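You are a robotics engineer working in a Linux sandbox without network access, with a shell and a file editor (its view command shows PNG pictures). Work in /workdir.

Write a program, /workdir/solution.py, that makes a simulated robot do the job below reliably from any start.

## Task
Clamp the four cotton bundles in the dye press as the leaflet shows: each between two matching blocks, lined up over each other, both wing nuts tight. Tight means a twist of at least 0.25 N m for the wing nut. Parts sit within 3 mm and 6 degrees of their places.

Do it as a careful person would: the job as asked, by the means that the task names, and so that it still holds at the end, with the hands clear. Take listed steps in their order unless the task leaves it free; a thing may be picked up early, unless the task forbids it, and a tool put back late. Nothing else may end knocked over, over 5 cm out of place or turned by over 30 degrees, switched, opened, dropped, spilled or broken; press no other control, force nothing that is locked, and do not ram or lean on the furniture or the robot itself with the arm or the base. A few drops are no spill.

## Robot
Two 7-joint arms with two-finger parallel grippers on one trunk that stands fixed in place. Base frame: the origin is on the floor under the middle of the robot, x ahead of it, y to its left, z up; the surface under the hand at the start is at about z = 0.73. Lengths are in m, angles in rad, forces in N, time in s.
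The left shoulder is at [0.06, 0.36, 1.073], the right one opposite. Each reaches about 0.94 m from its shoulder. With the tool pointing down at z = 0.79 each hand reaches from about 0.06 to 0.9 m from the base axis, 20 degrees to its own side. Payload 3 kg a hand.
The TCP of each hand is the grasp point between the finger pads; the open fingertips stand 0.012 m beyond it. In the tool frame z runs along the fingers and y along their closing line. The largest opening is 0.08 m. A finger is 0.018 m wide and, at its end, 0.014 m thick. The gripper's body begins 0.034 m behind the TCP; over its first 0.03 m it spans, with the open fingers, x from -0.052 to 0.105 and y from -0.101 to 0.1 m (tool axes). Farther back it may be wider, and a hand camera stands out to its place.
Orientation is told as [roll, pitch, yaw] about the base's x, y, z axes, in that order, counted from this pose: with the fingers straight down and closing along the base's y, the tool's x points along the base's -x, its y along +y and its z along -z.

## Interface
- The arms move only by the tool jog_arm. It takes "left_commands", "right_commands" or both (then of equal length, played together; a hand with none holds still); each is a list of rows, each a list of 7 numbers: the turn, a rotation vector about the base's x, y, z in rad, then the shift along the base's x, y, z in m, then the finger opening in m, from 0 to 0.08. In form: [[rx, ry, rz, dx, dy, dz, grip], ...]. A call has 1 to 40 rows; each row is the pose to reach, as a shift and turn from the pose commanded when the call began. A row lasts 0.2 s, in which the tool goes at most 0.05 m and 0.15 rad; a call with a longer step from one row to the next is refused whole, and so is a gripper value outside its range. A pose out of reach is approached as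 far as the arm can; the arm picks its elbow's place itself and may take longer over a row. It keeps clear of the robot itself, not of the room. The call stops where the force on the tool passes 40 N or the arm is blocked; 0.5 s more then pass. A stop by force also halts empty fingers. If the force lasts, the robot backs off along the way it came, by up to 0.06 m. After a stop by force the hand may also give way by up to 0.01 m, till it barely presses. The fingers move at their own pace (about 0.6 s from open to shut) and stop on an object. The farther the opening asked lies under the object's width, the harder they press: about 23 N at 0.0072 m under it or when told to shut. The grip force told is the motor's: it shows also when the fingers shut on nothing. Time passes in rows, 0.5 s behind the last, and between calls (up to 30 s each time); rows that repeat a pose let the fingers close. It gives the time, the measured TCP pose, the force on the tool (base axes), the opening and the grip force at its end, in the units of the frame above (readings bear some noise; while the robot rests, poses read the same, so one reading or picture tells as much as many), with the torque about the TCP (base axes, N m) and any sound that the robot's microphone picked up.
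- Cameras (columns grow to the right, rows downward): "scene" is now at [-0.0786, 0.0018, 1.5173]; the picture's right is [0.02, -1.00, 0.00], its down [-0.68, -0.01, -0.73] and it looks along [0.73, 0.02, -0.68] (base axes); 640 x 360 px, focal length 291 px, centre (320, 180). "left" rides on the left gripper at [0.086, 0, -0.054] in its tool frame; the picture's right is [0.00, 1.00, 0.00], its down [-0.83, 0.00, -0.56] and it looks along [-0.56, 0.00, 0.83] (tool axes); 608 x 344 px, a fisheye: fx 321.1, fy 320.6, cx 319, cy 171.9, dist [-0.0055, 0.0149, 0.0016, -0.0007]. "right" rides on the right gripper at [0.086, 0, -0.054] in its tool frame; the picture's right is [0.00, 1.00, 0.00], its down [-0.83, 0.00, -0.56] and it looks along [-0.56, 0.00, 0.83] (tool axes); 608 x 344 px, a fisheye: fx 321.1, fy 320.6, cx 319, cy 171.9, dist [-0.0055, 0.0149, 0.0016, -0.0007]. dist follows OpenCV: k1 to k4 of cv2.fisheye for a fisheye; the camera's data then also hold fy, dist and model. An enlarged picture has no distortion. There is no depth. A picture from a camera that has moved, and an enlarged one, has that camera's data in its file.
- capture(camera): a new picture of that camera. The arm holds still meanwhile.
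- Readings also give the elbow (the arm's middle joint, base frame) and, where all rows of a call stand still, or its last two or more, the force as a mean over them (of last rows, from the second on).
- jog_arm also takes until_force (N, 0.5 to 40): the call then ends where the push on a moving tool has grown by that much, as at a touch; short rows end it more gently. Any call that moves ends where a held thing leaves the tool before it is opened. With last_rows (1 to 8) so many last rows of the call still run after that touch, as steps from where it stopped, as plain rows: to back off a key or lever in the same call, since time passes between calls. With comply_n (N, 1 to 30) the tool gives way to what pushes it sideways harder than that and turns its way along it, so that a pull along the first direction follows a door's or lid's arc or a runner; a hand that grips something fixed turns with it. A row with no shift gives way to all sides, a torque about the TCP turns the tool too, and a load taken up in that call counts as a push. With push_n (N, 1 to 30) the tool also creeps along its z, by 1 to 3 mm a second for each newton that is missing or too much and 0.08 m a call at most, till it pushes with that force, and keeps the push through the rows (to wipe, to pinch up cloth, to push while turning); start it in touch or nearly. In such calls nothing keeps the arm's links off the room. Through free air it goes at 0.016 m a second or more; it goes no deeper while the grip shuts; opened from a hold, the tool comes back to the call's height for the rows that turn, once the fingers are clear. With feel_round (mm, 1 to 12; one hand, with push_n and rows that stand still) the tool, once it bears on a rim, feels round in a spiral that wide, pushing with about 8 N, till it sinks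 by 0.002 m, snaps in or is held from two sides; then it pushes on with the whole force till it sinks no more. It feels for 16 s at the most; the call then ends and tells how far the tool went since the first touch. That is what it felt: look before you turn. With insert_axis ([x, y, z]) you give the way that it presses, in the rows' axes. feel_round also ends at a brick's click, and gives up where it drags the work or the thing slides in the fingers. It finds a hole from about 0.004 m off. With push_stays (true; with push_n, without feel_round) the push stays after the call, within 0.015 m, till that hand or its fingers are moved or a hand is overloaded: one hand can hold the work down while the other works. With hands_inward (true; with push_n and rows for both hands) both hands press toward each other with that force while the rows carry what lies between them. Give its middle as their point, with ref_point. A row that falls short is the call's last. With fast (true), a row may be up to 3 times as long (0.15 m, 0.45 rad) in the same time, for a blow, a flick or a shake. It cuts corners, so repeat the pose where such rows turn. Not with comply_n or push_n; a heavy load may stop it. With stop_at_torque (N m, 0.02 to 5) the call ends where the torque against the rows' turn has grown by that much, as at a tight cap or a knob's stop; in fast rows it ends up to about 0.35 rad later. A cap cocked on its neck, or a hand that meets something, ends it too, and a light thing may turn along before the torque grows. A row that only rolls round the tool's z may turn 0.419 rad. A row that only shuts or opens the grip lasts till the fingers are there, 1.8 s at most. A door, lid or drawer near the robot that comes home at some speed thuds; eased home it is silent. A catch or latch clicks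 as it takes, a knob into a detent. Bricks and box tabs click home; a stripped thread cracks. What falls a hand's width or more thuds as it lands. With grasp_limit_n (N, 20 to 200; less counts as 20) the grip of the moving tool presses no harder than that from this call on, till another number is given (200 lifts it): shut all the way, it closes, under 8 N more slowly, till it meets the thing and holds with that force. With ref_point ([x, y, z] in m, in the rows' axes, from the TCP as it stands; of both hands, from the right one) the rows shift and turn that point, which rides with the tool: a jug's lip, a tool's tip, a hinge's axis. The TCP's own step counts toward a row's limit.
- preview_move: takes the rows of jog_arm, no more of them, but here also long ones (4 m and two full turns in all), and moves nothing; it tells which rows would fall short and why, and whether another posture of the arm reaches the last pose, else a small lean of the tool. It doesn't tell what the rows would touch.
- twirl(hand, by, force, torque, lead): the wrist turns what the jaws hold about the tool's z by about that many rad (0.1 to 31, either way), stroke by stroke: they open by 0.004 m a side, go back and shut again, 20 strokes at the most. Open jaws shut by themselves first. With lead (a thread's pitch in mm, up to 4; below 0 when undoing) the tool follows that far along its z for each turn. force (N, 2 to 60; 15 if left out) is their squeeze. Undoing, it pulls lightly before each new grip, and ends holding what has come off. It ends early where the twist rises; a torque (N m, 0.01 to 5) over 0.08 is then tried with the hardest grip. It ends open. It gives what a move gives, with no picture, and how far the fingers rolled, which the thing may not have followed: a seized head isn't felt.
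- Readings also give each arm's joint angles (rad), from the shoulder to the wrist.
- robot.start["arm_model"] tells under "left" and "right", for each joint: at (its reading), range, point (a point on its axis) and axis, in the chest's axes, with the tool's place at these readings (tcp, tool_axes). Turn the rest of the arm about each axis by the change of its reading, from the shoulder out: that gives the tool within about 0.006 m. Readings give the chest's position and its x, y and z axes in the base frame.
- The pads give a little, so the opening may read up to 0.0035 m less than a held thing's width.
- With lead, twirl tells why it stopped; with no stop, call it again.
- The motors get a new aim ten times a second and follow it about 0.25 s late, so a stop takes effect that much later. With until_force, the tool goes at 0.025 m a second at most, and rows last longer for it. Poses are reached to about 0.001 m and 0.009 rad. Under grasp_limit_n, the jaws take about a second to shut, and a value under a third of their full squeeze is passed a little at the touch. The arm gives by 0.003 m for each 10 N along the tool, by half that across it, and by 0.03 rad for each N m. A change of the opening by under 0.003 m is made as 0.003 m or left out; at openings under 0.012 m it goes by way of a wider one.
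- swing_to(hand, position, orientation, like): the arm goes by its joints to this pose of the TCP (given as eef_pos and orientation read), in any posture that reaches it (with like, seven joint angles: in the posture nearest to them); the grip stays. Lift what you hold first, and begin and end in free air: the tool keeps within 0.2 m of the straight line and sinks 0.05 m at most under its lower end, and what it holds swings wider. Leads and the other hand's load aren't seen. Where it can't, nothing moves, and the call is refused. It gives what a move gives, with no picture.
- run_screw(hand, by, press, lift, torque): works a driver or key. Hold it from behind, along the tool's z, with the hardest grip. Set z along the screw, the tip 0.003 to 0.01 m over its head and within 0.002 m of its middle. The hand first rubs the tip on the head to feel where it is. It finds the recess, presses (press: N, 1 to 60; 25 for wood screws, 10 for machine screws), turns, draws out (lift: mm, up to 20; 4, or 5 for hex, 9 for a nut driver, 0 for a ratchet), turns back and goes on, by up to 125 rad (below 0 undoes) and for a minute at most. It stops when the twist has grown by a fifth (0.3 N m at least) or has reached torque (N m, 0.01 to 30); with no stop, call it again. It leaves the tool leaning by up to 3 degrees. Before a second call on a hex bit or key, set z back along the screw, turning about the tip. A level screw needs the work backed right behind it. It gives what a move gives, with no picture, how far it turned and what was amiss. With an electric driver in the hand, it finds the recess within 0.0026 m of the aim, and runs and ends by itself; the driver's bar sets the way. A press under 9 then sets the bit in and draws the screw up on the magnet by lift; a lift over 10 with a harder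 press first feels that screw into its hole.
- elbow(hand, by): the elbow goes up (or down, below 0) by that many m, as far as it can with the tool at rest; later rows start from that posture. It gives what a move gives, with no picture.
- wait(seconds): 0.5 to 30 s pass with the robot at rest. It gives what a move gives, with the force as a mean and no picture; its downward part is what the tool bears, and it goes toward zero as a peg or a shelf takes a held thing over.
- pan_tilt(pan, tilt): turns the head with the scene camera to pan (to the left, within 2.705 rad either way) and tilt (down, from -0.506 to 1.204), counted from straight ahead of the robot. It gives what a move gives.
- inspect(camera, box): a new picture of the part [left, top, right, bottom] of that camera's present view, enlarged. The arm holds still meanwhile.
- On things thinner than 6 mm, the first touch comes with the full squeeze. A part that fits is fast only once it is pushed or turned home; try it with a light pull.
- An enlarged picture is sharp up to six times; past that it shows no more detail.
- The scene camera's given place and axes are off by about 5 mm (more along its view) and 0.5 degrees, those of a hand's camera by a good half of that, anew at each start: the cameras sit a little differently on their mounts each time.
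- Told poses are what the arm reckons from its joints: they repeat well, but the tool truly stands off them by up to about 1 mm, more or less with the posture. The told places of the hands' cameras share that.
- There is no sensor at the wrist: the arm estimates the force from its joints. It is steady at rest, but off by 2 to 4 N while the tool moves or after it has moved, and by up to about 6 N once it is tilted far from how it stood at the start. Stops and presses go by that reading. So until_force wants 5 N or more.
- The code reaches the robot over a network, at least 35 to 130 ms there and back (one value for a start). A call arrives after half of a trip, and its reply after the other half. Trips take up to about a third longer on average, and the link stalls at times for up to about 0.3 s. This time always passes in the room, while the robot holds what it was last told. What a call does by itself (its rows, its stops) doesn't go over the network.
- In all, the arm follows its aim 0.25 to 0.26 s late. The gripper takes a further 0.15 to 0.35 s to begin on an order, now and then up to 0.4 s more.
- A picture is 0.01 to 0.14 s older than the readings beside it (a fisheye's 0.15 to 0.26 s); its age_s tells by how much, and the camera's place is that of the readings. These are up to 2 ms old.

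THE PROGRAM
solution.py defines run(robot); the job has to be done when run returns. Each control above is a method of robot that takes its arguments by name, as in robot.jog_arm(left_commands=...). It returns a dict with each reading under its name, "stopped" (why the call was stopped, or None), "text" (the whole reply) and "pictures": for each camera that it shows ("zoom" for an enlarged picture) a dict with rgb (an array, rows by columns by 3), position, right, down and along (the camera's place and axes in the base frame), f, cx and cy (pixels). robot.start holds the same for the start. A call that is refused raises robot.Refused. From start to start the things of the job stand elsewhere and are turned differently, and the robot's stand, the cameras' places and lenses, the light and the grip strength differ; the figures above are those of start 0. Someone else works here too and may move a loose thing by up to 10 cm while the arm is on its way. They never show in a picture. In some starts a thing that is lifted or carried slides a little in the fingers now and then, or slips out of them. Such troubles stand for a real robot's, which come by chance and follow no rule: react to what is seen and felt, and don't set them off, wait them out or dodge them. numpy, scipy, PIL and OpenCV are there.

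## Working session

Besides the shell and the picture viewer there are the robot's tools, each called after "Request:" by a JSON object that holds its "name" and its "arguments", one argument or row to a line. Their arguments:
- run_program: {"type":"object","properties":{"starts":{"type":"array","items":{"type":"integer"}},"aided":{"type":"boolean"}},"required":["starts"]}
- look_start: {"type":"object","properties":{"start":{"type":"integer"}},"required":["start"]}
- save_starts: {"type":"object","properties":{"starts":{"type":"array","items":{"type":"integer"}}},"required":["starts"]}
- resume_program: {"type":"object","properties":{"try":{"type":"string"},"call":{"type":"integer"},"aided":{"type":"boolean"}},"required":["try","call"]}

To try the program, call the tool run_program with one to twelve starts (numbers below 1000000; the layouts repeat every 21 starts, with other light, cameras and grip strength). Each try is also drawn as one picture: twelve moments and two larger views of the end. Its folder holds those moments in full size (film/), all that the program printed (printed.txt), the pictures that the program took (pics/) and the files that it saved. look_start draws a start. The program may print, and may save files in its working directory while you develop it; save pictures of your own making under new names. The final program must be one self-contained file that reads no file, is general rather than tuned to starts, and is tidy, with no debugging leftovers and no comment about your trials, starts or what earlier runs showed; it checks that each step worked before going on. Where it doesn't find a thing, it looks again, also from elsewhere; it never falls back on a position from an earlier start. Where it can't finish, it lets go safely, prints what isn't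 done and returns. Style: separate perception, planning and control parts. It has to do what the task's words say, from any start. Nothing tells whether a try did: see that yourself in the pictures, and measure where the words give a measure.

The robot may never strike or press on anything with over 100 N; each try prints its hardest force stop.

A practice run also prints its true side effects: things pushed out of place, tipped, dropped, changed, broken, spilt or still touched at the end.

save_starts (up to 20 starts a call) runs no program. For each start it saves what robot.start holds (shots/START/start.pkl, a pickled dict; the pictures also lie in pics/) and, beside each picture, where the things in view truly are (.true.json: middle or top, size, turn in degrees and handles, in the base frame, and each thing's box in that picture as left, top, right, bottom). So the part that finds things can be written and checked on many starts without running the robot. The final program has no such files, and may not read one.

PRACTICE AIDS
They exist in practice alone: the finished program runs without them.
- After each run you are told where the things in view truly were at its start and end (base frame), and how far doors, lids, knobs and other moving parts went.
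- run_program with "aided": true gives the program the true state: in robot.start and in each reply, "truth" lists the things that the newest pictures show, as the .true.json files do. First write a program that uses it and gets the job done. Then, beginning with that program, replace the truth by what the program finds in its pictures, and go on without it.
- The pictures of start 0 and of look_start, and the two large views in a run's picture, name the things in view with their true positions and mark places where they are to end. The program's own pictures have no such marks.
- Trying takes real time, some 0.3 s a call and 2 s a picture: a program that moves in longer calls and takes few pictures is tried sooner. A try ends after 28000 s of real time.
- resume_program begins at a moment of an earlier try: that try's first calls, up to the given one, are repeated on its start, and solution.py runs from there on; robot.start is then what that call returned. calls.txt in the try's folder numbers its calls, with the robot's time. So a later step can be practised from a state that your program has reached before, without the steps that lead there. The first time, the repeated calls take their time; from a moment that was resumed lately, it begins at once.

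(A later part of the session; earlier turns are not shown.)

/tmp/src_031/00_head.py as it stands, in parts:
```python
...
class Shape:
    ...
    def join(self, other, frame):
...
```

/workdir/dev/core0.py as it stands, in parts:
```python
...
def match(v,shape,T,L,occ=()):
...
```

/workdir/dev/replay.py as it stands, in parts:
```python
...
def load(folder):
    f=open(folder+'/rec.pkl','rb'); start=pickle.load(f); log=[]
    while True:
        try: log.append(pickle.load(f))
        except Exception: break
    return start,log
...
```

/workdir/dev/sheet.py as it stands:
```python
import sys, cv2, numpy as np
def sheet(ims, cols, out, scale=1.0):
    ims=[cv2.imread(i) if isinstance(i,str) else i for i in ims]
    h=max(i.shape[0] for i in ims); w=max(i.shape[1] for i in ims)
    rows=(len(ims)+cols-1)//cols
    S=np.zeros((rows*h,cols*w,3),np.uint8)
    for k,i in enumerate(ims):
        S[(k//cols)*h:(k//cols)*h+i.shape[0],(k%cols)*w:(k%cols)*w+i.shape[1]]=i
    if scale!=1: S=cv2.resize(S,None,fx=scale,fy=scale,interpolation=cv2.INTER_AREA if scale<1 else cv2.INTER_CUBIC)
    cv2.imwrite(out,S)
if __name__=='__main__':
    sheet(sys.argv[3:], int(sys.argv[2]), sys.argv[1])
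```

View /tmp/s.png

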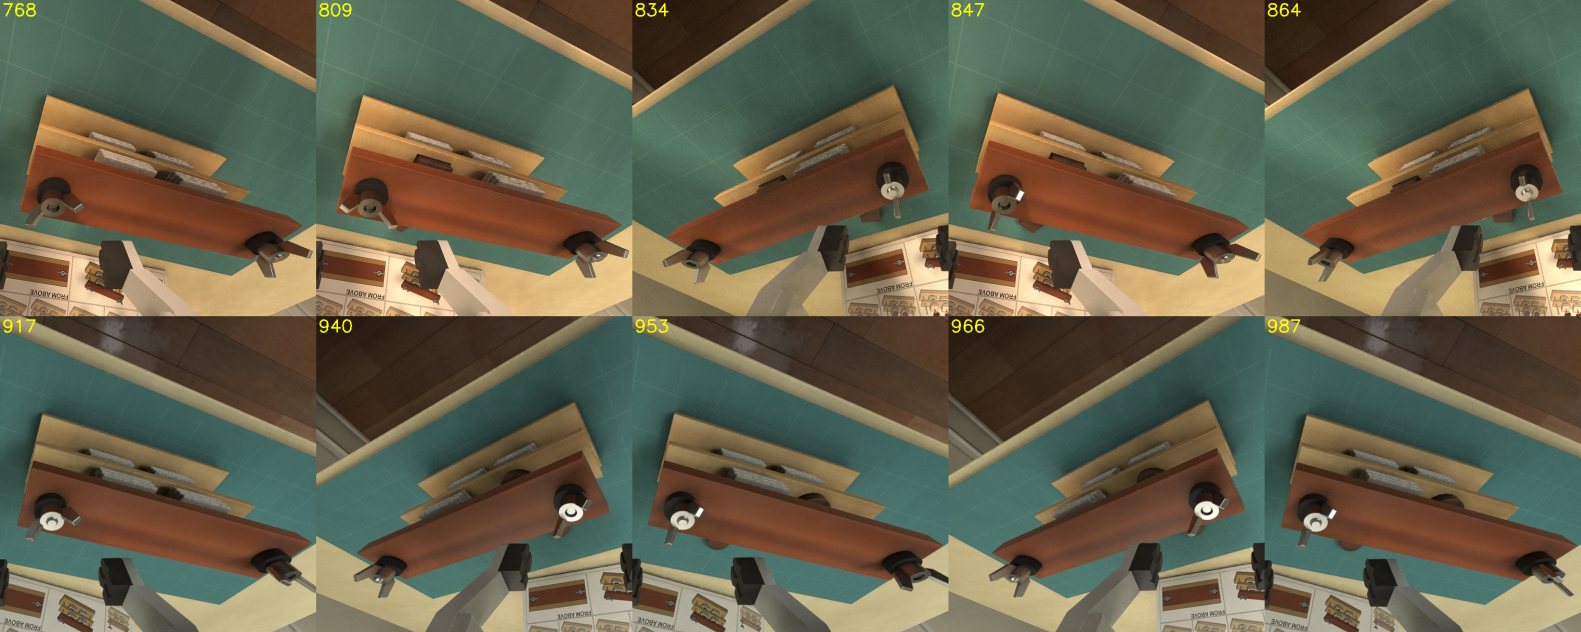

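```bash
cd /workdir
python3 - <<'E'
import sys,re; sys.path.insert(0,'dev')
from replay import *
for s in (1,3,4,7,9,23,29):
    st,log=load('runs/035_start%d'%s)
    L=open('runs/035_start%d/log.txt'%s).read().split('\n')
    tw=[int(l.split()[0]) for l in L if ' twist ' in l]
    for h in ('left','right'):
        T=lambda n:log[n-1][2][h+'_ft_torque'][2]
        mine=[n for n in tw if h+'_commands' in log[n-1][1]]
        big=[n for n in mine if abs(log[n-1][1][h+'_commands'][-1][2])>1]
        small=[n for n in mine if n not in big]
        first=[n for n in mine if n-1 not in mine]
        M=lambda v:'%.2f±%.2f'%(np.mean(v),np.std(v))
        print(s,h[0],'big',M([T(n) for n in big]),'small10',M([T(n) for n in small[:10]]),'back',M([T(n-2) for n in first]),'seize',M([T(n-1) for n in first]),'| last',' '.join(('|' if n in first else '')+'%.2f'%T(n) for n in small[-12:]) if s not in (3,4) else '')
    print('   heights',[l.split()[5].strip(']') for l in L if re.match(r'\d+ nut \d',l)][-9:])
E
```

```text
1 l big -0.10±0.06 small10 -0.09±0.06 back -0.08±0.03 seize -0.08±0.03 | last -0.06 |0.06 -0.04 0.07 0.24 0.21 0.36 0.40 |0.09 0.57 |0.07 0.46
1 r big -0.08±0.05 small10 -0.09±0.05 back -0.07±0.10 seize -0.08±0.09 | last 0.12 0.15 0.30 0.29 0.20 0.29 0.10 |0.31 0.44 |0.16 0.25 0.45
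   heights ['1.4', '1.2', '1.7', '0.5', '1.3', '0.6', '0.7', '0.3', '0.6']
3 l big -0.05±0.08 small10 -0.11±0.06 back 0.00±0.07 seize -0.00±0.07 | last 
3 r big 0.28±0.00 small10 0.23±0.06 back 0.21±0.12 seize 0.20±0.13 | last 
   heights ['0.8', '5.7', '0.6', '5.0', '-0.1', '5.0', '-0.3', '1.1', '1.4']
4 l big 0.15±0.10 small10 0.11±0.09 back 0.17±0.06 seize 0.20±0.09 | last 
4 r big -0.10±0.03 small10 -0.10±0.04 back -0.09±0.06 seize -0.10±0.05 | last 
   heights ['1.3', '5.1', '0.6', '4.5', '-0.0', '3.9', '-0.7', '3.9', '-0.5']
7 l big 0.02±0.06 small10 0.03±0.05 back 0.05±0.05 seize 0.05±0.05 | last 0.22 0.31 0.22 0.24 0.30 0.24 0.14 0.53 |0.33 0.59 |0.36 0.84
7 r big -0.14±0.12 small10 -0.13±0.16 back -0.13±0.11 seize -0.13±0.12 | last 0.28 0.09 0.25 0.02 0.10 0.13 |0.25 0.53 |0.11 0.25 0.32 0.42
   heights ['1.4', '1.4', '1.7', '0.7', '1.1', '0.5', '0.5', '0.4', '0.5']
9 l big -0.09±0.09 small10 -0.08±0.09 back -0.13±0.09 seize -0.14±0.09 | last -0.09 |-0.04 0.03 0.16 0.11 0.31 0.21 0.33 0.43 |0.12 0.38 0.88
9 r big -0.05±0.03 small10 -0.10±0.05 back -0.08±0.06 seize -0.09±0.06 | last 0.11 0.28 0.04 0.31 0.10 0.36 0.26 0.37 0.38 0.45 |0.22 0.44
   heights ['5.8', '3.2', '1.3', '1.3', '1.6', '0.6', '0.8', '0.5', '0.4']
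23 l big 0.07±0.11 small10 0.08±0.07 back 0.13±0.11 seize 0.12±0.11 | last 0.28 0.08 0.06 0.03 0.14 0.00 -0.14 0.13 0.25 0.40 |0.41 |0.56
23 r big 0.06±0.06 small10 0.02±0.06 back 0.06±0.11 seize 0.06±0.11 | last -0.03 0.34 0.26 0.10 0.19 0.22 |0.14 0.32 0.31 0.36 0.41 |0.45
   heights ['1.4', '2.0', '1.6', '1.5', '0.9', '0.9', '0.4', '0.7', '0.2']
29 l big -0.10±0.08 small10 -0.06±0.08 back -0.04±0.05 seize -0.00±0.08 | last -0.06 0.00 -0.09 -0.03 -0.14 |0.21 0.20 0.31 0.15 0.42 |0.07 0.74
29 r big 0.04±0.07 small10 0.12±0.15 back 0.02±0.04 seize 0.02±0.05 | last 0.22 0.15 |0.32 0.22 0.21 0.42 |0.23 0.22 0.38 0.35 0.34 0.56
   heights ['5.9', '3.3', '1.5', '1.6', '1.2', '1.0', '0.4', '0.7', '0.3']
```

```bash
cd /workdir && grep "ACTION\|TROUBLE\|SLID\|stray\|missing\|pressing\|dragged" runs/035_start6/log.txt | cut -c1-125; awk '/MOUNT 6/{p=1} /MOUNT 9/{p=0} p' runs/035_start6/log.txt | grep "top\|lowered\|ACTION"| cut -c1-100
```

```text
34 ACTION MOVE washer right g0 (0.781 -0.061 0.739 y0 t0)->(0.745 -0.420 0.739 y0 t0)
52 ACTION MOVE washer left g0 (0.788 0.092 0.739 y-30 t0)->(0.745 0.476 0.730 y-59 t0)
72 ACTION MOVE wing nut right g0 (0.731 -0.120 0.739 y89 t0)->(0.730 -0.491 0.730 y90 t0)
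92 ACTION MOVE wing nut left g9 (0.708 -0.004 0.747 y19 t90)->(0.669 0.207 0.747 y59 t90)
112 TROUBLE the wing nut isn't where it was expected
122 ACTION WALK (0.710 -0.030 0.739 y-90 t0) -1:0.030,-0.91,0.000 1:0.000,-1.57,0.000
154 ACTION MOUNT 0 triangle block left g3 (0.744 0.245 0.739 y-90 t0)->(0.720 0.010 0.760 y-93 t0)
175 ACTION MOUNT 1 hexagon block left g1 (0.745 0.323 0.739 y-94 t0)->(0.716 -0.074 0.760 y-93 t0)
179 TROUBLE the hexagon block isn't where it was expected
189 ACTION MOUNT 1 hexagon block left g1 (0.697 0.359 0.739 y-92 t0)->(0.715 -0.074 0.760 y-93 t0)
199 TROUBLE stopped in row 4 (left hand): the held thing left the tool; the commanded pose is now the measured one
210 ACTION MOUNT 1 hexagon block left g1 (0.696 0.358 0.739 y-96 t0)->(0.715 -0.074 0.760 y-93 t0)
231 ACTION MOUNT 2 cotton bundle right g0 (0.735 -0.245 0.739 y83 t0)->(0.721 0.010 0.774 y86 t0)
251 ACTION MOUNT 3 cotton bundle right g0 (0.735 -0.345 0.739 y-92 t0)->(0.716 -0.074 0.775 y-93 t0)
270 ACTION MOUNT 4 triangle block left g1 (0.830 0.178 0.739 y120 t0)->(0.721 0.010 0.793 y-93 t0)
290 ACTION MOUNT 5 hexagon block left g0 (0.835 0.400 0.739 y-66 t0)->(0.716 -0.074 0.794 y-93 t0)
302 SLID
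308 ACTION MOVE square block left g0 (0.746 0.402 0.739 y74 t0)->(0.700 0.278 0.739 y59 t0)
326 ACTION MOVE square block left g0 (0.834 0.322 0.739 y44 t0)->(0.703 0.535 0.730 y29 t0)
344 ACTION MOVE round block left g0 (0.833 0.244 0.739 y59 t0)->(0.778 0.540 0.730 y59 t0)
362 ACTION DRAG middle board left (0.934 0.393 0.765 y-156 t44)->(0.777 0.354 0.764 y-144 t25)
368 pressing [-1.6 -1.1 5.1] [0.1 0.4 3.0]
369 dragged [3.0 -1.4 4.1] [0.8 0.2 2.5]
375 ACTION MOUNT 6 middle board left g0 (0.837 0.271 0.739 y-54 t0)->(0.719 -0.032 0.807 y-93 t0)
390 SLID
400 ACTION MOUNT 7 round block left g1 (0.744 0.167 0.739 y-75 t0)->(0.721 0.010 0.814 y-63 t0)
421 ACTION MOUNT 8 square block left g1 (0.700 0.278 0.739 y-120 t0)->(0.716 -0.074 0.815 y-93 t0)
442 ACTION MOUNT 9 cotton bundle right g0 (0.828 -0.346 0.739 y95 t0)->(0.721 0.010 0.829 y86 t0)
462 ACTION MOUNT 10 cotton bundle right g0 (0.829 -0.246 0.739 y-88 t0)->(0.716 -0.074 0.828 y-93 t0)
481 ACTION MOUNT 11 round block left g0 (0.778 0.541 0.730 y74 t0)->(0.721 0.010 0.847 y71 t0)
501 ACTION MOUNT 12 square block left g0 (0.702 0.536 0.730 y-60 t0)->(0.716 -0.074 0.848 y-93 t0)
519 ACTION DRAG clamp bar right (0.927 -0.190 0.767 y169 t44)->(0.799 -0.227 0.766 y154 t25)
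522 TROUBLE stopped in row 36 (right hand): the arm was blocked; the commanded pose is now the measured one
532 ACTION DRAG clamp bar right (0.927 -0.190 0.767 y169 t44)->(0.799 -0.227 0.766 y154 t25)
533 TROUBLE stopped in row 36 (right hand): the force on the tool passed its limit at 77 N (the readings are from after the s
543 ACTION DRAG clamp bar right (0.927 -0.190 0.767 y169 t44)->(0.799 -0.227 0.766 y154 t25)
544 TROUBLE stopped in row 36 (right hand): the arm was blocked; the commanded pose is now the measured one
554 ACTION MOUNT 12 square block right g0 (0.719 -0.073 0.847 y-93 t0)->(0.716 -0.074 0.847 y-93 t0)
572 ACTION DRAG clamp bar right (0.927 -0.190 0.767 y169 t44)->(0.799 -0.227 0.766 y154 t25)
578 TROUBLE the arm fell short of its aim
375 ACTION MOUNT 6 middle board left g0 (0.837 0.271 0.739 y-54 t0)->(0.719 -0.032 0.807 y-93 t0)
391 top 1.00/83 [1.4 0.4 0.0] [0.1 0.5 0.0]
391 top 1.00/86 [1.4 0.6 0.0] [-0.1 0.8 -0.8]
396 lowered False 0.4 [-0.7 -0.3 0.9]
400 top 0.98/240 [0.1 -0.3 -0.0] [-0.1 0.1 0.1]
400 ACTION MOUNT 7 round block left g1 (0.744 0.167 0.739 y-75 t0)->(0.721 0.010 0.814 y-63 t0)
412 top 0.89/211 [0.2 0.3 -0.1] [-0.1 0.1 0.0]
417 lowered False 0.4 [-1.0 0.9 1.2]
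421 top 0.93/245 [0.1 0.2 -0.2] [-0.0 0.4 0.1]
421 ACTION MOUNT 8 square block left g1 (0.700 0.278 0.739 y-120 t0)->(0.716 -0.074 0.815 y-93 t0)
438 lowered False 0.1 [1.2 0.5 0.9]
442 top 1.00/65 [1.4 0.4 0.2] [-0.1 -0.1 0.1]
```

```bash
cd /workdir && wc -l src/*.py && grep -n "^class \|^def \|    def " src/50_job.py
```

```text
   235 src/00_head.py
   331 src/10_parts.py
   587 src/20_perception.py
   546 src/30_planning.py
   167 src/40_control.py
   373 src/50_job.py
  2239 total
12:class Worker:
15:    def __init__(self, robot):
21:    def travel(self, hand, tool, opening=None):
32:    def clear_hands(self):
46:    def take_stock(self):
54:    def get_bearings(self):
70:    def review_press(self):
80:    def seek_missing(self):
97:class Mover(Worker):
100:    def take(self, transfer):
120:    def relocate(self, transfer):
134:    def drag(self, drag):
148:    def walk(self, walk):
168:class Fitter(Mover):
171:    def mount(self, transfer, slack):
192:    def line_up(self, arm, step, place, slack):
217:    def height_over(self, arm, goal):
220:    def lower(self, arm, step, goal):
234:    def start_nut(self, arm, step, seat):
251:    def see_nut(self, arm, step):
260:    def visit_nut(self, step):
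271:    def stroke(self, arm, nut, longest_step=np.pi, push=0.0):
292:    def run_down(self, step):
310:    def tighten(self):
328:def work(fitter):
365:def run(robot):
```

```bash
cd /workdir && cat src/50_job.py
```

```text
# ======================================================================================
# The job
# ======================================================================================

NUDGES = [(0, 0, 0), (0, 0, 0), (0.0012, 0, 0), (-0.0012, 0, 0), (0, 0.0012, 0), (0, -0.0012, 0)]
THREAD_PUSH = 8.0
FINE_TURN = 0.12
TIGHT = 0.40  # as read, N m: well over the twist asked, under what would turn the press on the mat
MOST_SETBACKS, MOST_ACTIONS = 8, 30  # for one step of the leaflet


class Worker:
    """The robot at the bench: it moves its hands about and keeps track of where things are."""

    def __init__(self, robot):
        self.link = Link(robot)
        self.eyes = Eyes(self.link)
        self.arms = {hand: Arm(self.link, hand) for hand in HANDS}
        self.bench = Bench()

    def travel(self, hand, tool, opening=None):
        """Bring a hand to the pose over whatever is in the way, with the other one parked."""
        arm = self.arms[hand]
        for other in self.arms.values():
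            if other is not arm or (arm.elbow_is_aside and not arm.load):
                other.park()
        arm.opening = arm.opening if opening is None else opening
        arm.move(*route(hand, arm.aim, tool, max(arm.width, arm.opening), arm.load, self.bench.surroundings()))
        arm.steady()
        return arm

    def clear_hands(self):
        """Put back what is held, let go and park both arms."""
        self.link.come_to_rest()
        for arm in self.arms.values():
            if arm.load and arm.width > 0.003:
                with suppress(Trouble):
                    self.travel(arm.hand, raised(arm.load.taken_at, HOVER))
                    arm.feel(raised(arm.load.taken_at, 0.001))
            arm.load = None
            if arm.opening == 0 and arm.width > 0.003:
                arm.grip(arm.width + SPARE_OPENING + 0.003)
        for arm in self.arms.values():
            arm.park()

    def take_stock(self):
        self.clear_hands()
        if self.eyes.are_calibrated:
            self.review_press()
        else:
            self.get_bearings()
        self.seek_missing()

    def get_bearings(self):
        """Find the mat and the press, and calibrate all cameras on them."""
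        sights = [self.eyes.sight_mat()]
        self.bench = Bench(sights[0].place)
        self.seek_missing()
        press = self.bench.press
        if press is None:
            raise Trouble("the press isn't in view")
        for hand in HANDS:
            for turn in (1.2, -0.4):
                self.travel(hand, lookout(hand, press[:3, 3], turn), MAX_OPENING)
                sights.append(self.eyes.sight(hand, BASE.shape, press))
            sights.append(self.eyes.sight_pads(hand))
        self.clear_hands()
        self.bench = Bench(*self.eyes.calibrate(sights + [self.eyes.sight("scene", BASE.shape, press)]))

    def review_press(self):
        """Measure anew where the press stands and whether its uppermost parts are in place."""
        bench = self.bench
        hand = min(HANDS, key=lambda hand: norm((self.arms[hand].aim - bench.press)[:3, 3]))
        self.travel(hand, lookout(hand, bench.press[:3, 3], -0.4, height=0.38), MAX_OPENING)
        bench.press = find_press(self.eyes.look_at(hand, bench.press_body, margin=0.08), bench)
        view = self.eyes.look_at(hand, bench.press_body)
        bench.press = follow_press(view, bench)
        check_tops(view, bench, 0.0005)

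    def seek_missing(self):
        """Survey the bench with the scene camera, then with the hands' cameras while something is missing."""
        bench, had_press = self.bench, self.bench.press is not None
        self.clear_hands()
        self.eyes.survey("scene", bench)
        for turn, hand, aside in product((0, 1.4, 2.6), HANDS[::-1], (0.06, 0.33)):
            if not (bench.missing if had_press else bench.press is None):
                return
            log("missing", [kind.name for kind in bench.missing])
            self.travel(hand, lookout(hand, apply(bench.mat, (0.04 * (turn - 1.4), aside * SIDE[hand], 0)), turn), MAX_OPENING)
            self.eyes.survey(hand, bench)
            if bench.missing and had_press and turn and aside < 0.1:
                view = self.eyes.look_at(hand, bench.press_body)
                for stray in filter(None, (find_stray(view, kind, bench) for kind in bench.missing)):
                    bench.add(stray)


class Mover(Worker):
    """Picks parts up and moves them, and the press, about the bench."""

    def take(self, transfer):
        hold, kind, bench = transfer.take, transfer.part.kind, self.bench
        lift = clearing_height(transfer.part, bench.press)
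        arm = self.travel(hold.hand, raised(hold.tool, max(lift, viewing_height(kind))), hold.opening)
        bench.loose.remove(transfer.part)
        part = Part(kind, hold.pose)
        part.pose = find_again(self.eyes.look_at(arm.hand, part.body), part, bench.bodies())
        tool = unrolled(part.pose) @ hold.grip.tool
        arm.move(tool @ pose((0, 0, -kind.height - 0.003)))
        arm.feel(tool, creep=0)
        if norm((arm.tool - tool)[:3, 3]) > 0.003:
            raise Trouble(f"the fingers met something beside the {kind.name}")
        arm.seize(hold.grip.width, kind.name)
        view = self.eyes.look_at(arm.hand, part.body)
        part.pose = find_again(view, part, bench.bodies()[:1], 0.003)
        seeming = find_again(view, part, bench.bodies()[:1], 0.001, [UNSURE])
        arm.load = Load(kind, inv(view.tool) @ part.pose, inv(view.tool) @ seeming, tool)
        arm.move(raised(arm.aim, lift), step=0.02)
        return arm

    def relocate(self, transfer):
        put, kind = transfer.put, transfer.part.kind
        arm = self.take(transfer)
        self.travel(arm.hand, raised(put.tool, HOVER))
        follow_load(self.eyes.look_at_load(arm), arm.load)
        sag = Part(kind, put.pose).bottom - Part(kind, put.tool @ arm.load.pose).bottom
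        arm.move(raised(put.tool, sag + 0.02))
        arm.feel(raised(put.tool, sag))
        arm.release(put.opening, viewing_height(kind))
        part = Part(kind, settled(put.pose, self.bench.mat))
        view = self.eyes.look_at(arm.hand, part.body, margin=0.025)
        part.pose = find_again(view, part, self.bench.bodies(), 0.02, yaws=(0, -0.45, 0.45) if kind is NUT else (0,))
        self.bench.loose.append(part)

    def drag(self, drag):
        part = drag.part
        arm = self.travel(drag.hand, raised(drag.path[0], HOVER), 0)
        self.bench.loose.remove(part)
        seen = find_again(self.eyes.look_at(arm.hand, part.body), part, self.bench.bodies())
        path = [seen @ inv(part.pose) @ tool for tool in drag.path]
        arm.move(raised(path[0], 2 * HOOK_DEPTH), step=0.02)
        arm.move(path[0], step=0.003)
        log("pressing", arm.force, (arm.tool - arm.aim)[:3, 3] * 1000)
        arm.move(*path[1:], step=0.008)
        log("dragged", arm.force, (arm.tool - arm.aim)[:3, 3] * 1000)
        arm.move(raised(arm.aim, HOVER))
        self.seek_missing()

    def walk(self, walk):
        for stride in walk.strides:
            plan = stride.tool_path(self.bench.press)
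            if plan is None:
                break
            hand, path = plan
            arm = self.travel(hand, raised(path[0], 0.06), 0.04)
            arm.move(path[0], step=0.02)
            arm.seize(2 * ROD_RADIUS, "rod")
            arm.move(raised(path[0], 0.01), step=0.004)
            log("lifted", arm.force, (arm.tool - arm.aim)[:3, 3] * 1000)
            arm.move(*[raised(frame, 0.01) for frame in path], step=0.01, turn_step=0.05)
            log("swung", arm.force, (arm.tool - arm.aim)[:3, 3] * 1000)
            arm.move(path[-1], step=0.004)
            arm.release(0.04, 0.06)
            self.bench.press = stride.poses(self.bench.press)[-1]
            self.review_press()
        self.seek_missing()


class Fitter(Mover):
    """Fits the parts into the press."""

    def mount(self, transfer, slack):
        """Fit a part; with more slack, the parts count as in place a little farther off."""
        step, bench, hand = transfer.step, self.bench, transfer.take.hand
        place = inv(bench.press) @ transfer.put.pose
        if step.kind in PLANKS:  # once it is held, it hides the press from the hand's camera
            self.travel(hand, raised(transfer.put.tool, entry_height(step) + 0.06), MAX_OPENING)
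            bench.press = follow_press(self.eyes.look_at(hand, bench.press_body), bench)
        arm = self.take(transfer)
        insert = self.start_nut if step.kind is NUT else self.lower
        if not any(insert(arm, step, self.line_up(arm, step, place, slack) @ pose(nudge) @ place) for nudge in NUDGES):
            raise Trouble(f"the {step.kind.name} doesn't go into its place")
        arm.release(transfer.put.opening, viewing_height(step.kind))
        bench.stack.append(step)
        if step.kind is NUT:
            self.see_nut(arm, step)
            return
        view = self.eyes.look_at(hand, *(bench.placed(top).body for top in bench.tops), margin=0.02)
        check_tops(view, bench, slack)
        if step not in bench.stack and step.kind in bench.missing:
            raise Trouble(f"the {step.kind.name} didn't stay in its place")

    def line_up(self, arm, step, place, slack):
        """Bring the load over its place and check what it will cover; gives the pose of the press to aim by."""
        bench, load, count = self.bench, arm.load, len(self.bench.stack)
        lift = clearing_height(bench.placed(step), bench.press)
        self.travel(arm.hand, load.tool_for(bench.press @ place, lift))
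        view = self.eyes.look_at_load(arm, bench.press_body)
        follow_load(view, load)
        held, hand = Part(load.kind, view.tool @ load.pose), (hand_shape(arm.width), view.tool)
        if step.kind in PLANKS:  # only the scene camera shows well where its holes are along the press
            view = self.eyes.look_at("scene", bench.press_body, held.body)
            view.shift(bench.press @ inv(follow_press(view, bench, hiders=[held.body, hand])))
            miss = inv(bench.press) @ (held.pose - find_again(view, held, [hand], 0.005))
            press = bench.press @ pose((miss[0, 3], 0, 0))
        else:
            press = bench.press = follow_press(view, bench, hiders=[held.body])
        check_tops(view, bench, slack + 0.0005, [held.body, hand])
        if len(bench.stack) < count:
            raise Trouble(f"what the {step.kind.name} is to lie on has been moved")
        if landmark_of(step) is None:
            return press
        arm.move(load.tool_for(press @ place, min(lift, entry_height(step) + 0.012)))
        view = self.eyes.look_at_load(arm, (load.kind.shape, raised(press @ place, entry_height(step) - 0.01)))
        follow_load(view, load)
        return follow_press(view, bench, landmark_of(step), [(load.kind.shape, view.tool @ load.pose)])

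    def height_over(self, arm, goal):
        return (arm.tool @ arm.load.pose - goal)[2, 3]

    def lower(self, arm, step, goal):
        """Lower the load to the goal; gives whether it got there."""
        load = arm.load
        arm.move(load.tool_for(goal, entry_height(step) + 0.003))
        if step.kind in PLANKS:  # a rod's tip would tilt it in the fingers before any force is felt
            touched = arm.feel(load.tool_for(goal, entry_height(step) - 0.008), creep=0.011)
            if follow_load(self.eyes.look_at_load(arm), load) or touched:
                return False
        touched = arm.feel(load.tool_for(goal, -0.0008), creep=0.009)
        log("lowered", touched, self.height_over(arm, goal), arm.force)
        if self.height_over(arm, goal) > 0.002:
            follow_load(self.eyes.look_at_load(arm), load)
        return self.height_over(arm, goal) < 0.0025

    def start_nut(self, arm, step, seat):
        """Set the held nut on its rod and turn it under a push; gives whether it went on."""
        tip = raised(seat, entry_height(step))
        axis = tip[:3, 3]
        arm.move(arm.load.tool_for(tip, 0.004))
        arm.move(swung(arm.aim, axis, middle_yaw(arm.hand, axis) + 2.6 - yaw_and_lean(arm.hand, arm.aim)[0]))
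        arm.feel(raised(arm.aim, -0.012), force=5, creep=0.012)
        log("nut set", self.height_over(arm, tip), arm.force)
        arm.turn(-5.2, axis, THREAD_PUSH)
        log("nut turned", self.height_over(arm, tip), arm.force, arm.torque)
        if self.height_over(arm, tip) > -0.0035:
            follow_load(self.eyes.look_at_load(arm), arm.load)
        if self.height_over(arm, tip) < -0.0035:
            return True
        arm.turn(5.2, axis)
        return False

    def see_nut(self, arm, step):
        """The pose of the nut of that step; one that has come off is missing from then on."""
        seat = self.bench.placed(step)
        nut = find_nut(self.eyes.look_at(arm.hand, seat.body, margin=0.015), seat.pose)
        if nut is None:
            self.bench.stack.remove(step)
            raise Trouble("the wing nut isn't on its rod")
        return levelled(nut)

    def visit_nut(self, step):
        """Bring the open fingers around a nut; gives the arm and the nut's pose."""
        bench = self.bench
        axis = bench.placed(step).pose[:3, 3]
        hand = nearer_hand(axis)
        arm = self.travel(hand, tool_pose(axis + UP * 0.06, bearing(hand, axis)), 0.05)
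        bench.press = follow_press(self.eyes.look_at(hand, bench.press_body), bench)
        nut = self.see_nut(arm, step)
        arm.move(raised(plan_stroke(hand, nut)[0], 0.03))
        return arm, nut

    def stroke(self, arm, nut, longest_step=np.pi, push=0.0):
        """Grip the nut's hub, turn it clockwise till it is tight or the wrist's room is used up, and let go.

        Gives its new pose and the last twist.
        """
        start, room = plan_stroke(arm.hand, nut)
        arm.move(pose((start - arm.aim)[:3, 3]) @ arm.aim)
        arm.turn(yaw_and_lean(arm.hand, start)[0] - yaw_and_lean(arm.hand, arm.aim)[0])
        arm.seize(2 * HUB_RADIUS, NUT.name)
        twist = 0.0
        while room > 0.05 and twist < TIGHT:
            angle = min(room, longest_step if twist < TIGHT / 2 else FINE_TURN)
            arm.turn(-angle, push=push)
            nut = moved(nut, (0, 0, -THREAD_PITCH * angle / (2 * np.pi), 0, 0, -angle))
            room, twist = room - angle, arm.torque
            log("twist", "%.2f %.2f" % (angle, arm.torque), (arm.tool - arm.aim)[:3, 3] * 1000)
        nut = moved(nut, np.r_[0.4 * (arm.tool - arm.aim)[:2, 3], 0, 0, 0, 0])
        arm.grip(0.05)
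        arm.steady()
        return nut, twist

    def run_down(self, step):
        """Spin a nut down to just over its washer, pushing it on while it doesn't follow the thread."""
        arm, nut = self.visit_nut(step)
        push = 0.0
        for _ in range(8):
            count = int((nut[2, 3] - self.bench.placed(step).pose[2, 3] - 0.0012) / (THREAD_PITCH / 2))
            before, twist = nut[2, 3], 0.0
            for _ in range(min(4, count)):
                if twist < 0.7 * TIGHT:
                    nut, twist = self.stroke(arm, nut, push=push)
            if count < 1 or twist >= 0.7 * TIGHT:
                arm.move(raised(arm.aim, HOVER))
                return
            seen = self.see_nut(arm, step)
            nut = pose((*nut[:2, 3], seen[2, 3]), yaw_of(seen))
            push = THREAD_PUSH * (count > 2 and before - nut[2, 3] < 0.0008)
        raise Trouble("the wing nut doesn't run down its thread")

    def tighten(self):
        """Run both nuts down, then tighten them in turn till each is still tight after the other."""
        nuts = [step for step in STEPS if step.kind is NUT]
        for step in nuts[::-1]:
            self.run_down(step)
        seated, in_a_row = set(), 0
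        for step in nuts * 12:
            arm, nut = self.visit_nut(step)
            twist = self.stroke(arm, nut, FINE_TURN if step in seated else 0.3)[1]
            arm.move(raised(arm.aim, HOVER))
            in_a_row = in_a_row + 1 if twist >= TIGHT else 0
            if in_a_row:
                seated.add(step)
            if in_a_row == 4:
                return
        raise Trouble("the wing nuts don't get tight")


def work(fitter):
    """Work through the leaflet; after a trouble, look again and go on. Gives whether the job is done."""
    setbacks, actions, mounts = Counter(), Counter(), Counter()
    is_sure = False
    while True:
        stage = len(fitter.bench.stack)
        actions[stage] += 1
        if setbacks[stage] > MOST_SETBACKS or actions[stage] > MOST_ACTIONS:
            return False
        try:
            if not is_sure:
                fitter.take_stock()
                is_sure = True
            log("STATE", fitter)
            if not fitter.bench.to_do:
                fitter.tighten()
                return True
            action = next_action(fitter.bench)
            log("ACTION", action)
            if action is None:
                raise Trouble(f"no way to get the {fitter.bench.to_do[0].kind.name} to its place")
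            if isinstance(action, Walk):
                fitter.walk(action)
            elif isinstance(action, Drag):
                fitter.drag(action)
            elif action.step is None:
                fitter.relocate(action)
            else:
                fitter.mount(action, slack=0.0004 * mounts[action.step])
                mounts[action.step] += 1
        except Trouble as trouble:
            print(f"Looking again: {trouble}")
            log("TROUBLE", trouble)
            setbacks[stage] += 1
            is_sure = False


def run(robot):
    fitter = Fitter(robot)
    try:
        is_done = work(fitter)
    finally:
        with suppress(Trouble):
            fitter.clear_hands()
    left = [step.kind.name for step in fitter.bench.to_do] + ["tightening the wing nuts"]
    print("Done: the bundles are clamped and both wing nuts are tight." if is_done else f"Not done: {', '.join(left)}.")
```

```bash
cd /workdir && cat src/40_control.py
```

```text
# ======================================================================================
# Control
# ======================================================================================

STIFFNESS = 1700  # of the arm along the tool, N/m


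class Link:
    """The robot and its latest readings."""

    def __init__(self, robot):
        self.robot = robot
        self.readings, self.moved = dict(robot.start), False
        self.offsets = {hand: np.zeros(3) for hand in HANDS}  # from the told to the true tool position

    def call(self, name, **arguments):
        try:
            reply = getattr(self.robot, name)(**arguments)
        except self.robot.Refused as refusal:
            raise Trouble(f"{name} was refused: {refusal}") from refusal
        self.readings.update(reply)
        self.moved = name == "jog_arm"
        return reply

    def come_to_rest(self):
        """Pictures are older than the readings beside them, so the arm has to have stood for a while."""
        if self.moved:
            self.call("wait", seconds=0.6)

    def tool(self, hand):
        turn = Rotation.from_euler("xyz", self.readings[hand + "_orientation"]).as_rotvec()
        return pose(self.readings[hand + "_eef_pos"] + self.offsets[hand], turn=turn) @ DOWN

    def width(self, hand):
        return self.readings[hand + "_grip_width"]


class Arm:
    """One arm. Rows count from the commanded pose, so that pose is kept here as the aim."""

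    def __init__(self, link, hand):
        self.link, self.hand = link, hand
        self.aim = link.tool(hand)
        self.opening = min(MAX_OPENING, link.width(hand))
        self.load = None  # the part in the fingers, with its pose in the tool's frame

    @property
    def aim(self):
        return pose(self.link.offsets[self.hand]) @ self._commanded

    @aim.setter
    def aim(self, frame):
        self._commanded = pose(-self.link.offsets[self.hand]) @ frame

    @property
    def tool(self):
        return self.link.tool(self.hand)

    @property
    def width(self):
        return self.link.width(self.hand)

    @property
    def force(self):
        return np.array(self.link.readings[self.hand + "_contact_force"])

    @property
    def torque(self):
        return self.link.readings[self.hand + "_ft_torque"][2]

    @property
    def elbow_is_aside(self):
        return abs(self.link.readings[self.hand + "_joint angles"][2]) > 0.6

    def jog(self, rows, **options):
        rows = [[float(value) for value in (*row, self.opening)] for row in rows]
        return self.link.call("jog_arm", **{self.hand + "_commands": rows}, **options)["stopped"]

    def follow(self, poses, **options):
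        """Go through the poses; gives why the arm stopped short, or None."""
        while poses:
            rows, start = [], self.aim
            for frame in poses[:40]:
                turn = turn_of(frame @ inv(start))
                if norm(turn) > 2.95:
                    break
                rows.append(np.r_[turn, frame[:3, 3] - start[:3, 3]])
            stopped = self.jog(rows, **options)
            self.aim, poses = poses[len(rows) - 1], poses[len(rows):]
            miss = inv(self.aim) @ self.tool
            if stopped or norm(miss[:3, 3]) > 0.008 or norm(turn_of(miss)) > 0.06:
                self.aim = self.tool
                if stopped and "row's line" in stopped and norm(rows[-1][:3]) < 0.01:
                    line = unit(rows[-1][3:])
                    self.aim = pose(line * (line @ (self.tool[:3, 3] - start[:3, 3]))) @ start
                return stopped or "the arm fell short of its aim"
        return None

    def move(self, *targets, step=0.045, turn_step=0.14, **options):
        """Go through free air and come to rest."""
        stopped = self.follow(between(self.hand, [self.aim, *targets], step, turn_step) + [targets[-1]], **options)
        if stopped:
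            raise Trouble(stopped)

    def park(self):
        """Go out of the way, and there raise the elbow, which drifts aside as the arm works."""
        goal = parking(self.hand)
        if norm(self.aim - goal) < 0.03:
            return
        try:
            self.move(at_height(self.aim, max(self.aim[2, 3], OVER_RODS)), goal)
        except Trouble:  # a joint may be at its end; from high enough the arm can swing there
            self.move(at_height(self.aim, OVER_RODS + 0.06))
        self.link.call("swing_to", hand=self.hand, position=(goal[:3, 3] - self.link.offsets[self.hand]).tolist(),
                       orientation=[0.0, 0.0, float(yaw_of(goal @ DOWN))], like=list(PARKED_JOINTS))
        self.aim = goal
        self.steady()

    def steady(self):
        """In free air: bring the reckoned aim to the measured pose, or toward it if noise may be the cause."""
        miss = np.r_[(self.tool - self.aim)[:3, 3], turn_of(self.tool @ inv(self.aim))]
        self.aim = moved(self.aim, miss * (1 if norm(miss[:3]) > 0.001 else 0.25))

    def feel(self, target, force=7.0, creep=0.004):
        """Go straight to the target, the last bit slowly; gives whether it touched on the way."""
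        way = target[:3, 3] - self.aim[:3, 3]
        poses = between(self.hand, [self.aim, pose(-min(creep, norm(way)) * unit(way)) @ target], 0.005, 0.05)
        poses += [pose(-left * unit(way)) @ target for left in np.arange(0, min(creep, norm(way)), 0.001)[::-1]]
        stopped = self.follow(poses, until_force=force)
        if stopped and "force" not in stopped:
            raise Trouble(stopped)
        return bool(stopped)

    def turn(self, angle, centre=None, push=0.0):
        """Turn about the upright line through the centre, or fast about the tool's own, pushing down meanwhile."""
        if abs(angle) > 3.15:
            angle /= 2
            self.turn(angle, centre, push)
        count = 1 + int(abs(angle) / (0.4 if centre is None and not push else 0.14))
        start, centre = self.aim, self.aim[:3, 3] if centre is None else centre
        rows = [np.r_[0, 0, share, (swung(start, centre, share) - start)[:3, 3]]
                for share in np.r_[np.linspace(0, angle, count + 1)[1:], angle, angle]]
        stopped = self.jog(rows, **({"push_n": push} if push else {}))
        self.aim = self.tool if stopped else swung(start, centre, angle)
        if stopped:
            raise Trouble(stopped)
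        if push:
            rest = at_height(self.aim, self.tool[2, 3])
            self.aim = raised(rest, -push / STIFFNESS)
            self.move(rest)

    def grip(self, opening):
        self.opening = float(np.clip(opening, 0, MAX_OPENING))
        self.jog([np.zeros(6)])

    def seize(self, width, name):
        self.grip(0)
        log("width", self.width - width)
        if not max(0.003, width - 0.006) < self.width < width + 0.002:
            raise Trouble(f"the {name} isn't between the fingers")

    def release(self, opening, rise):
        self.grip(opening)
        self.load = None
        self.move(raised(self.aim, rise), step=0.02)
```

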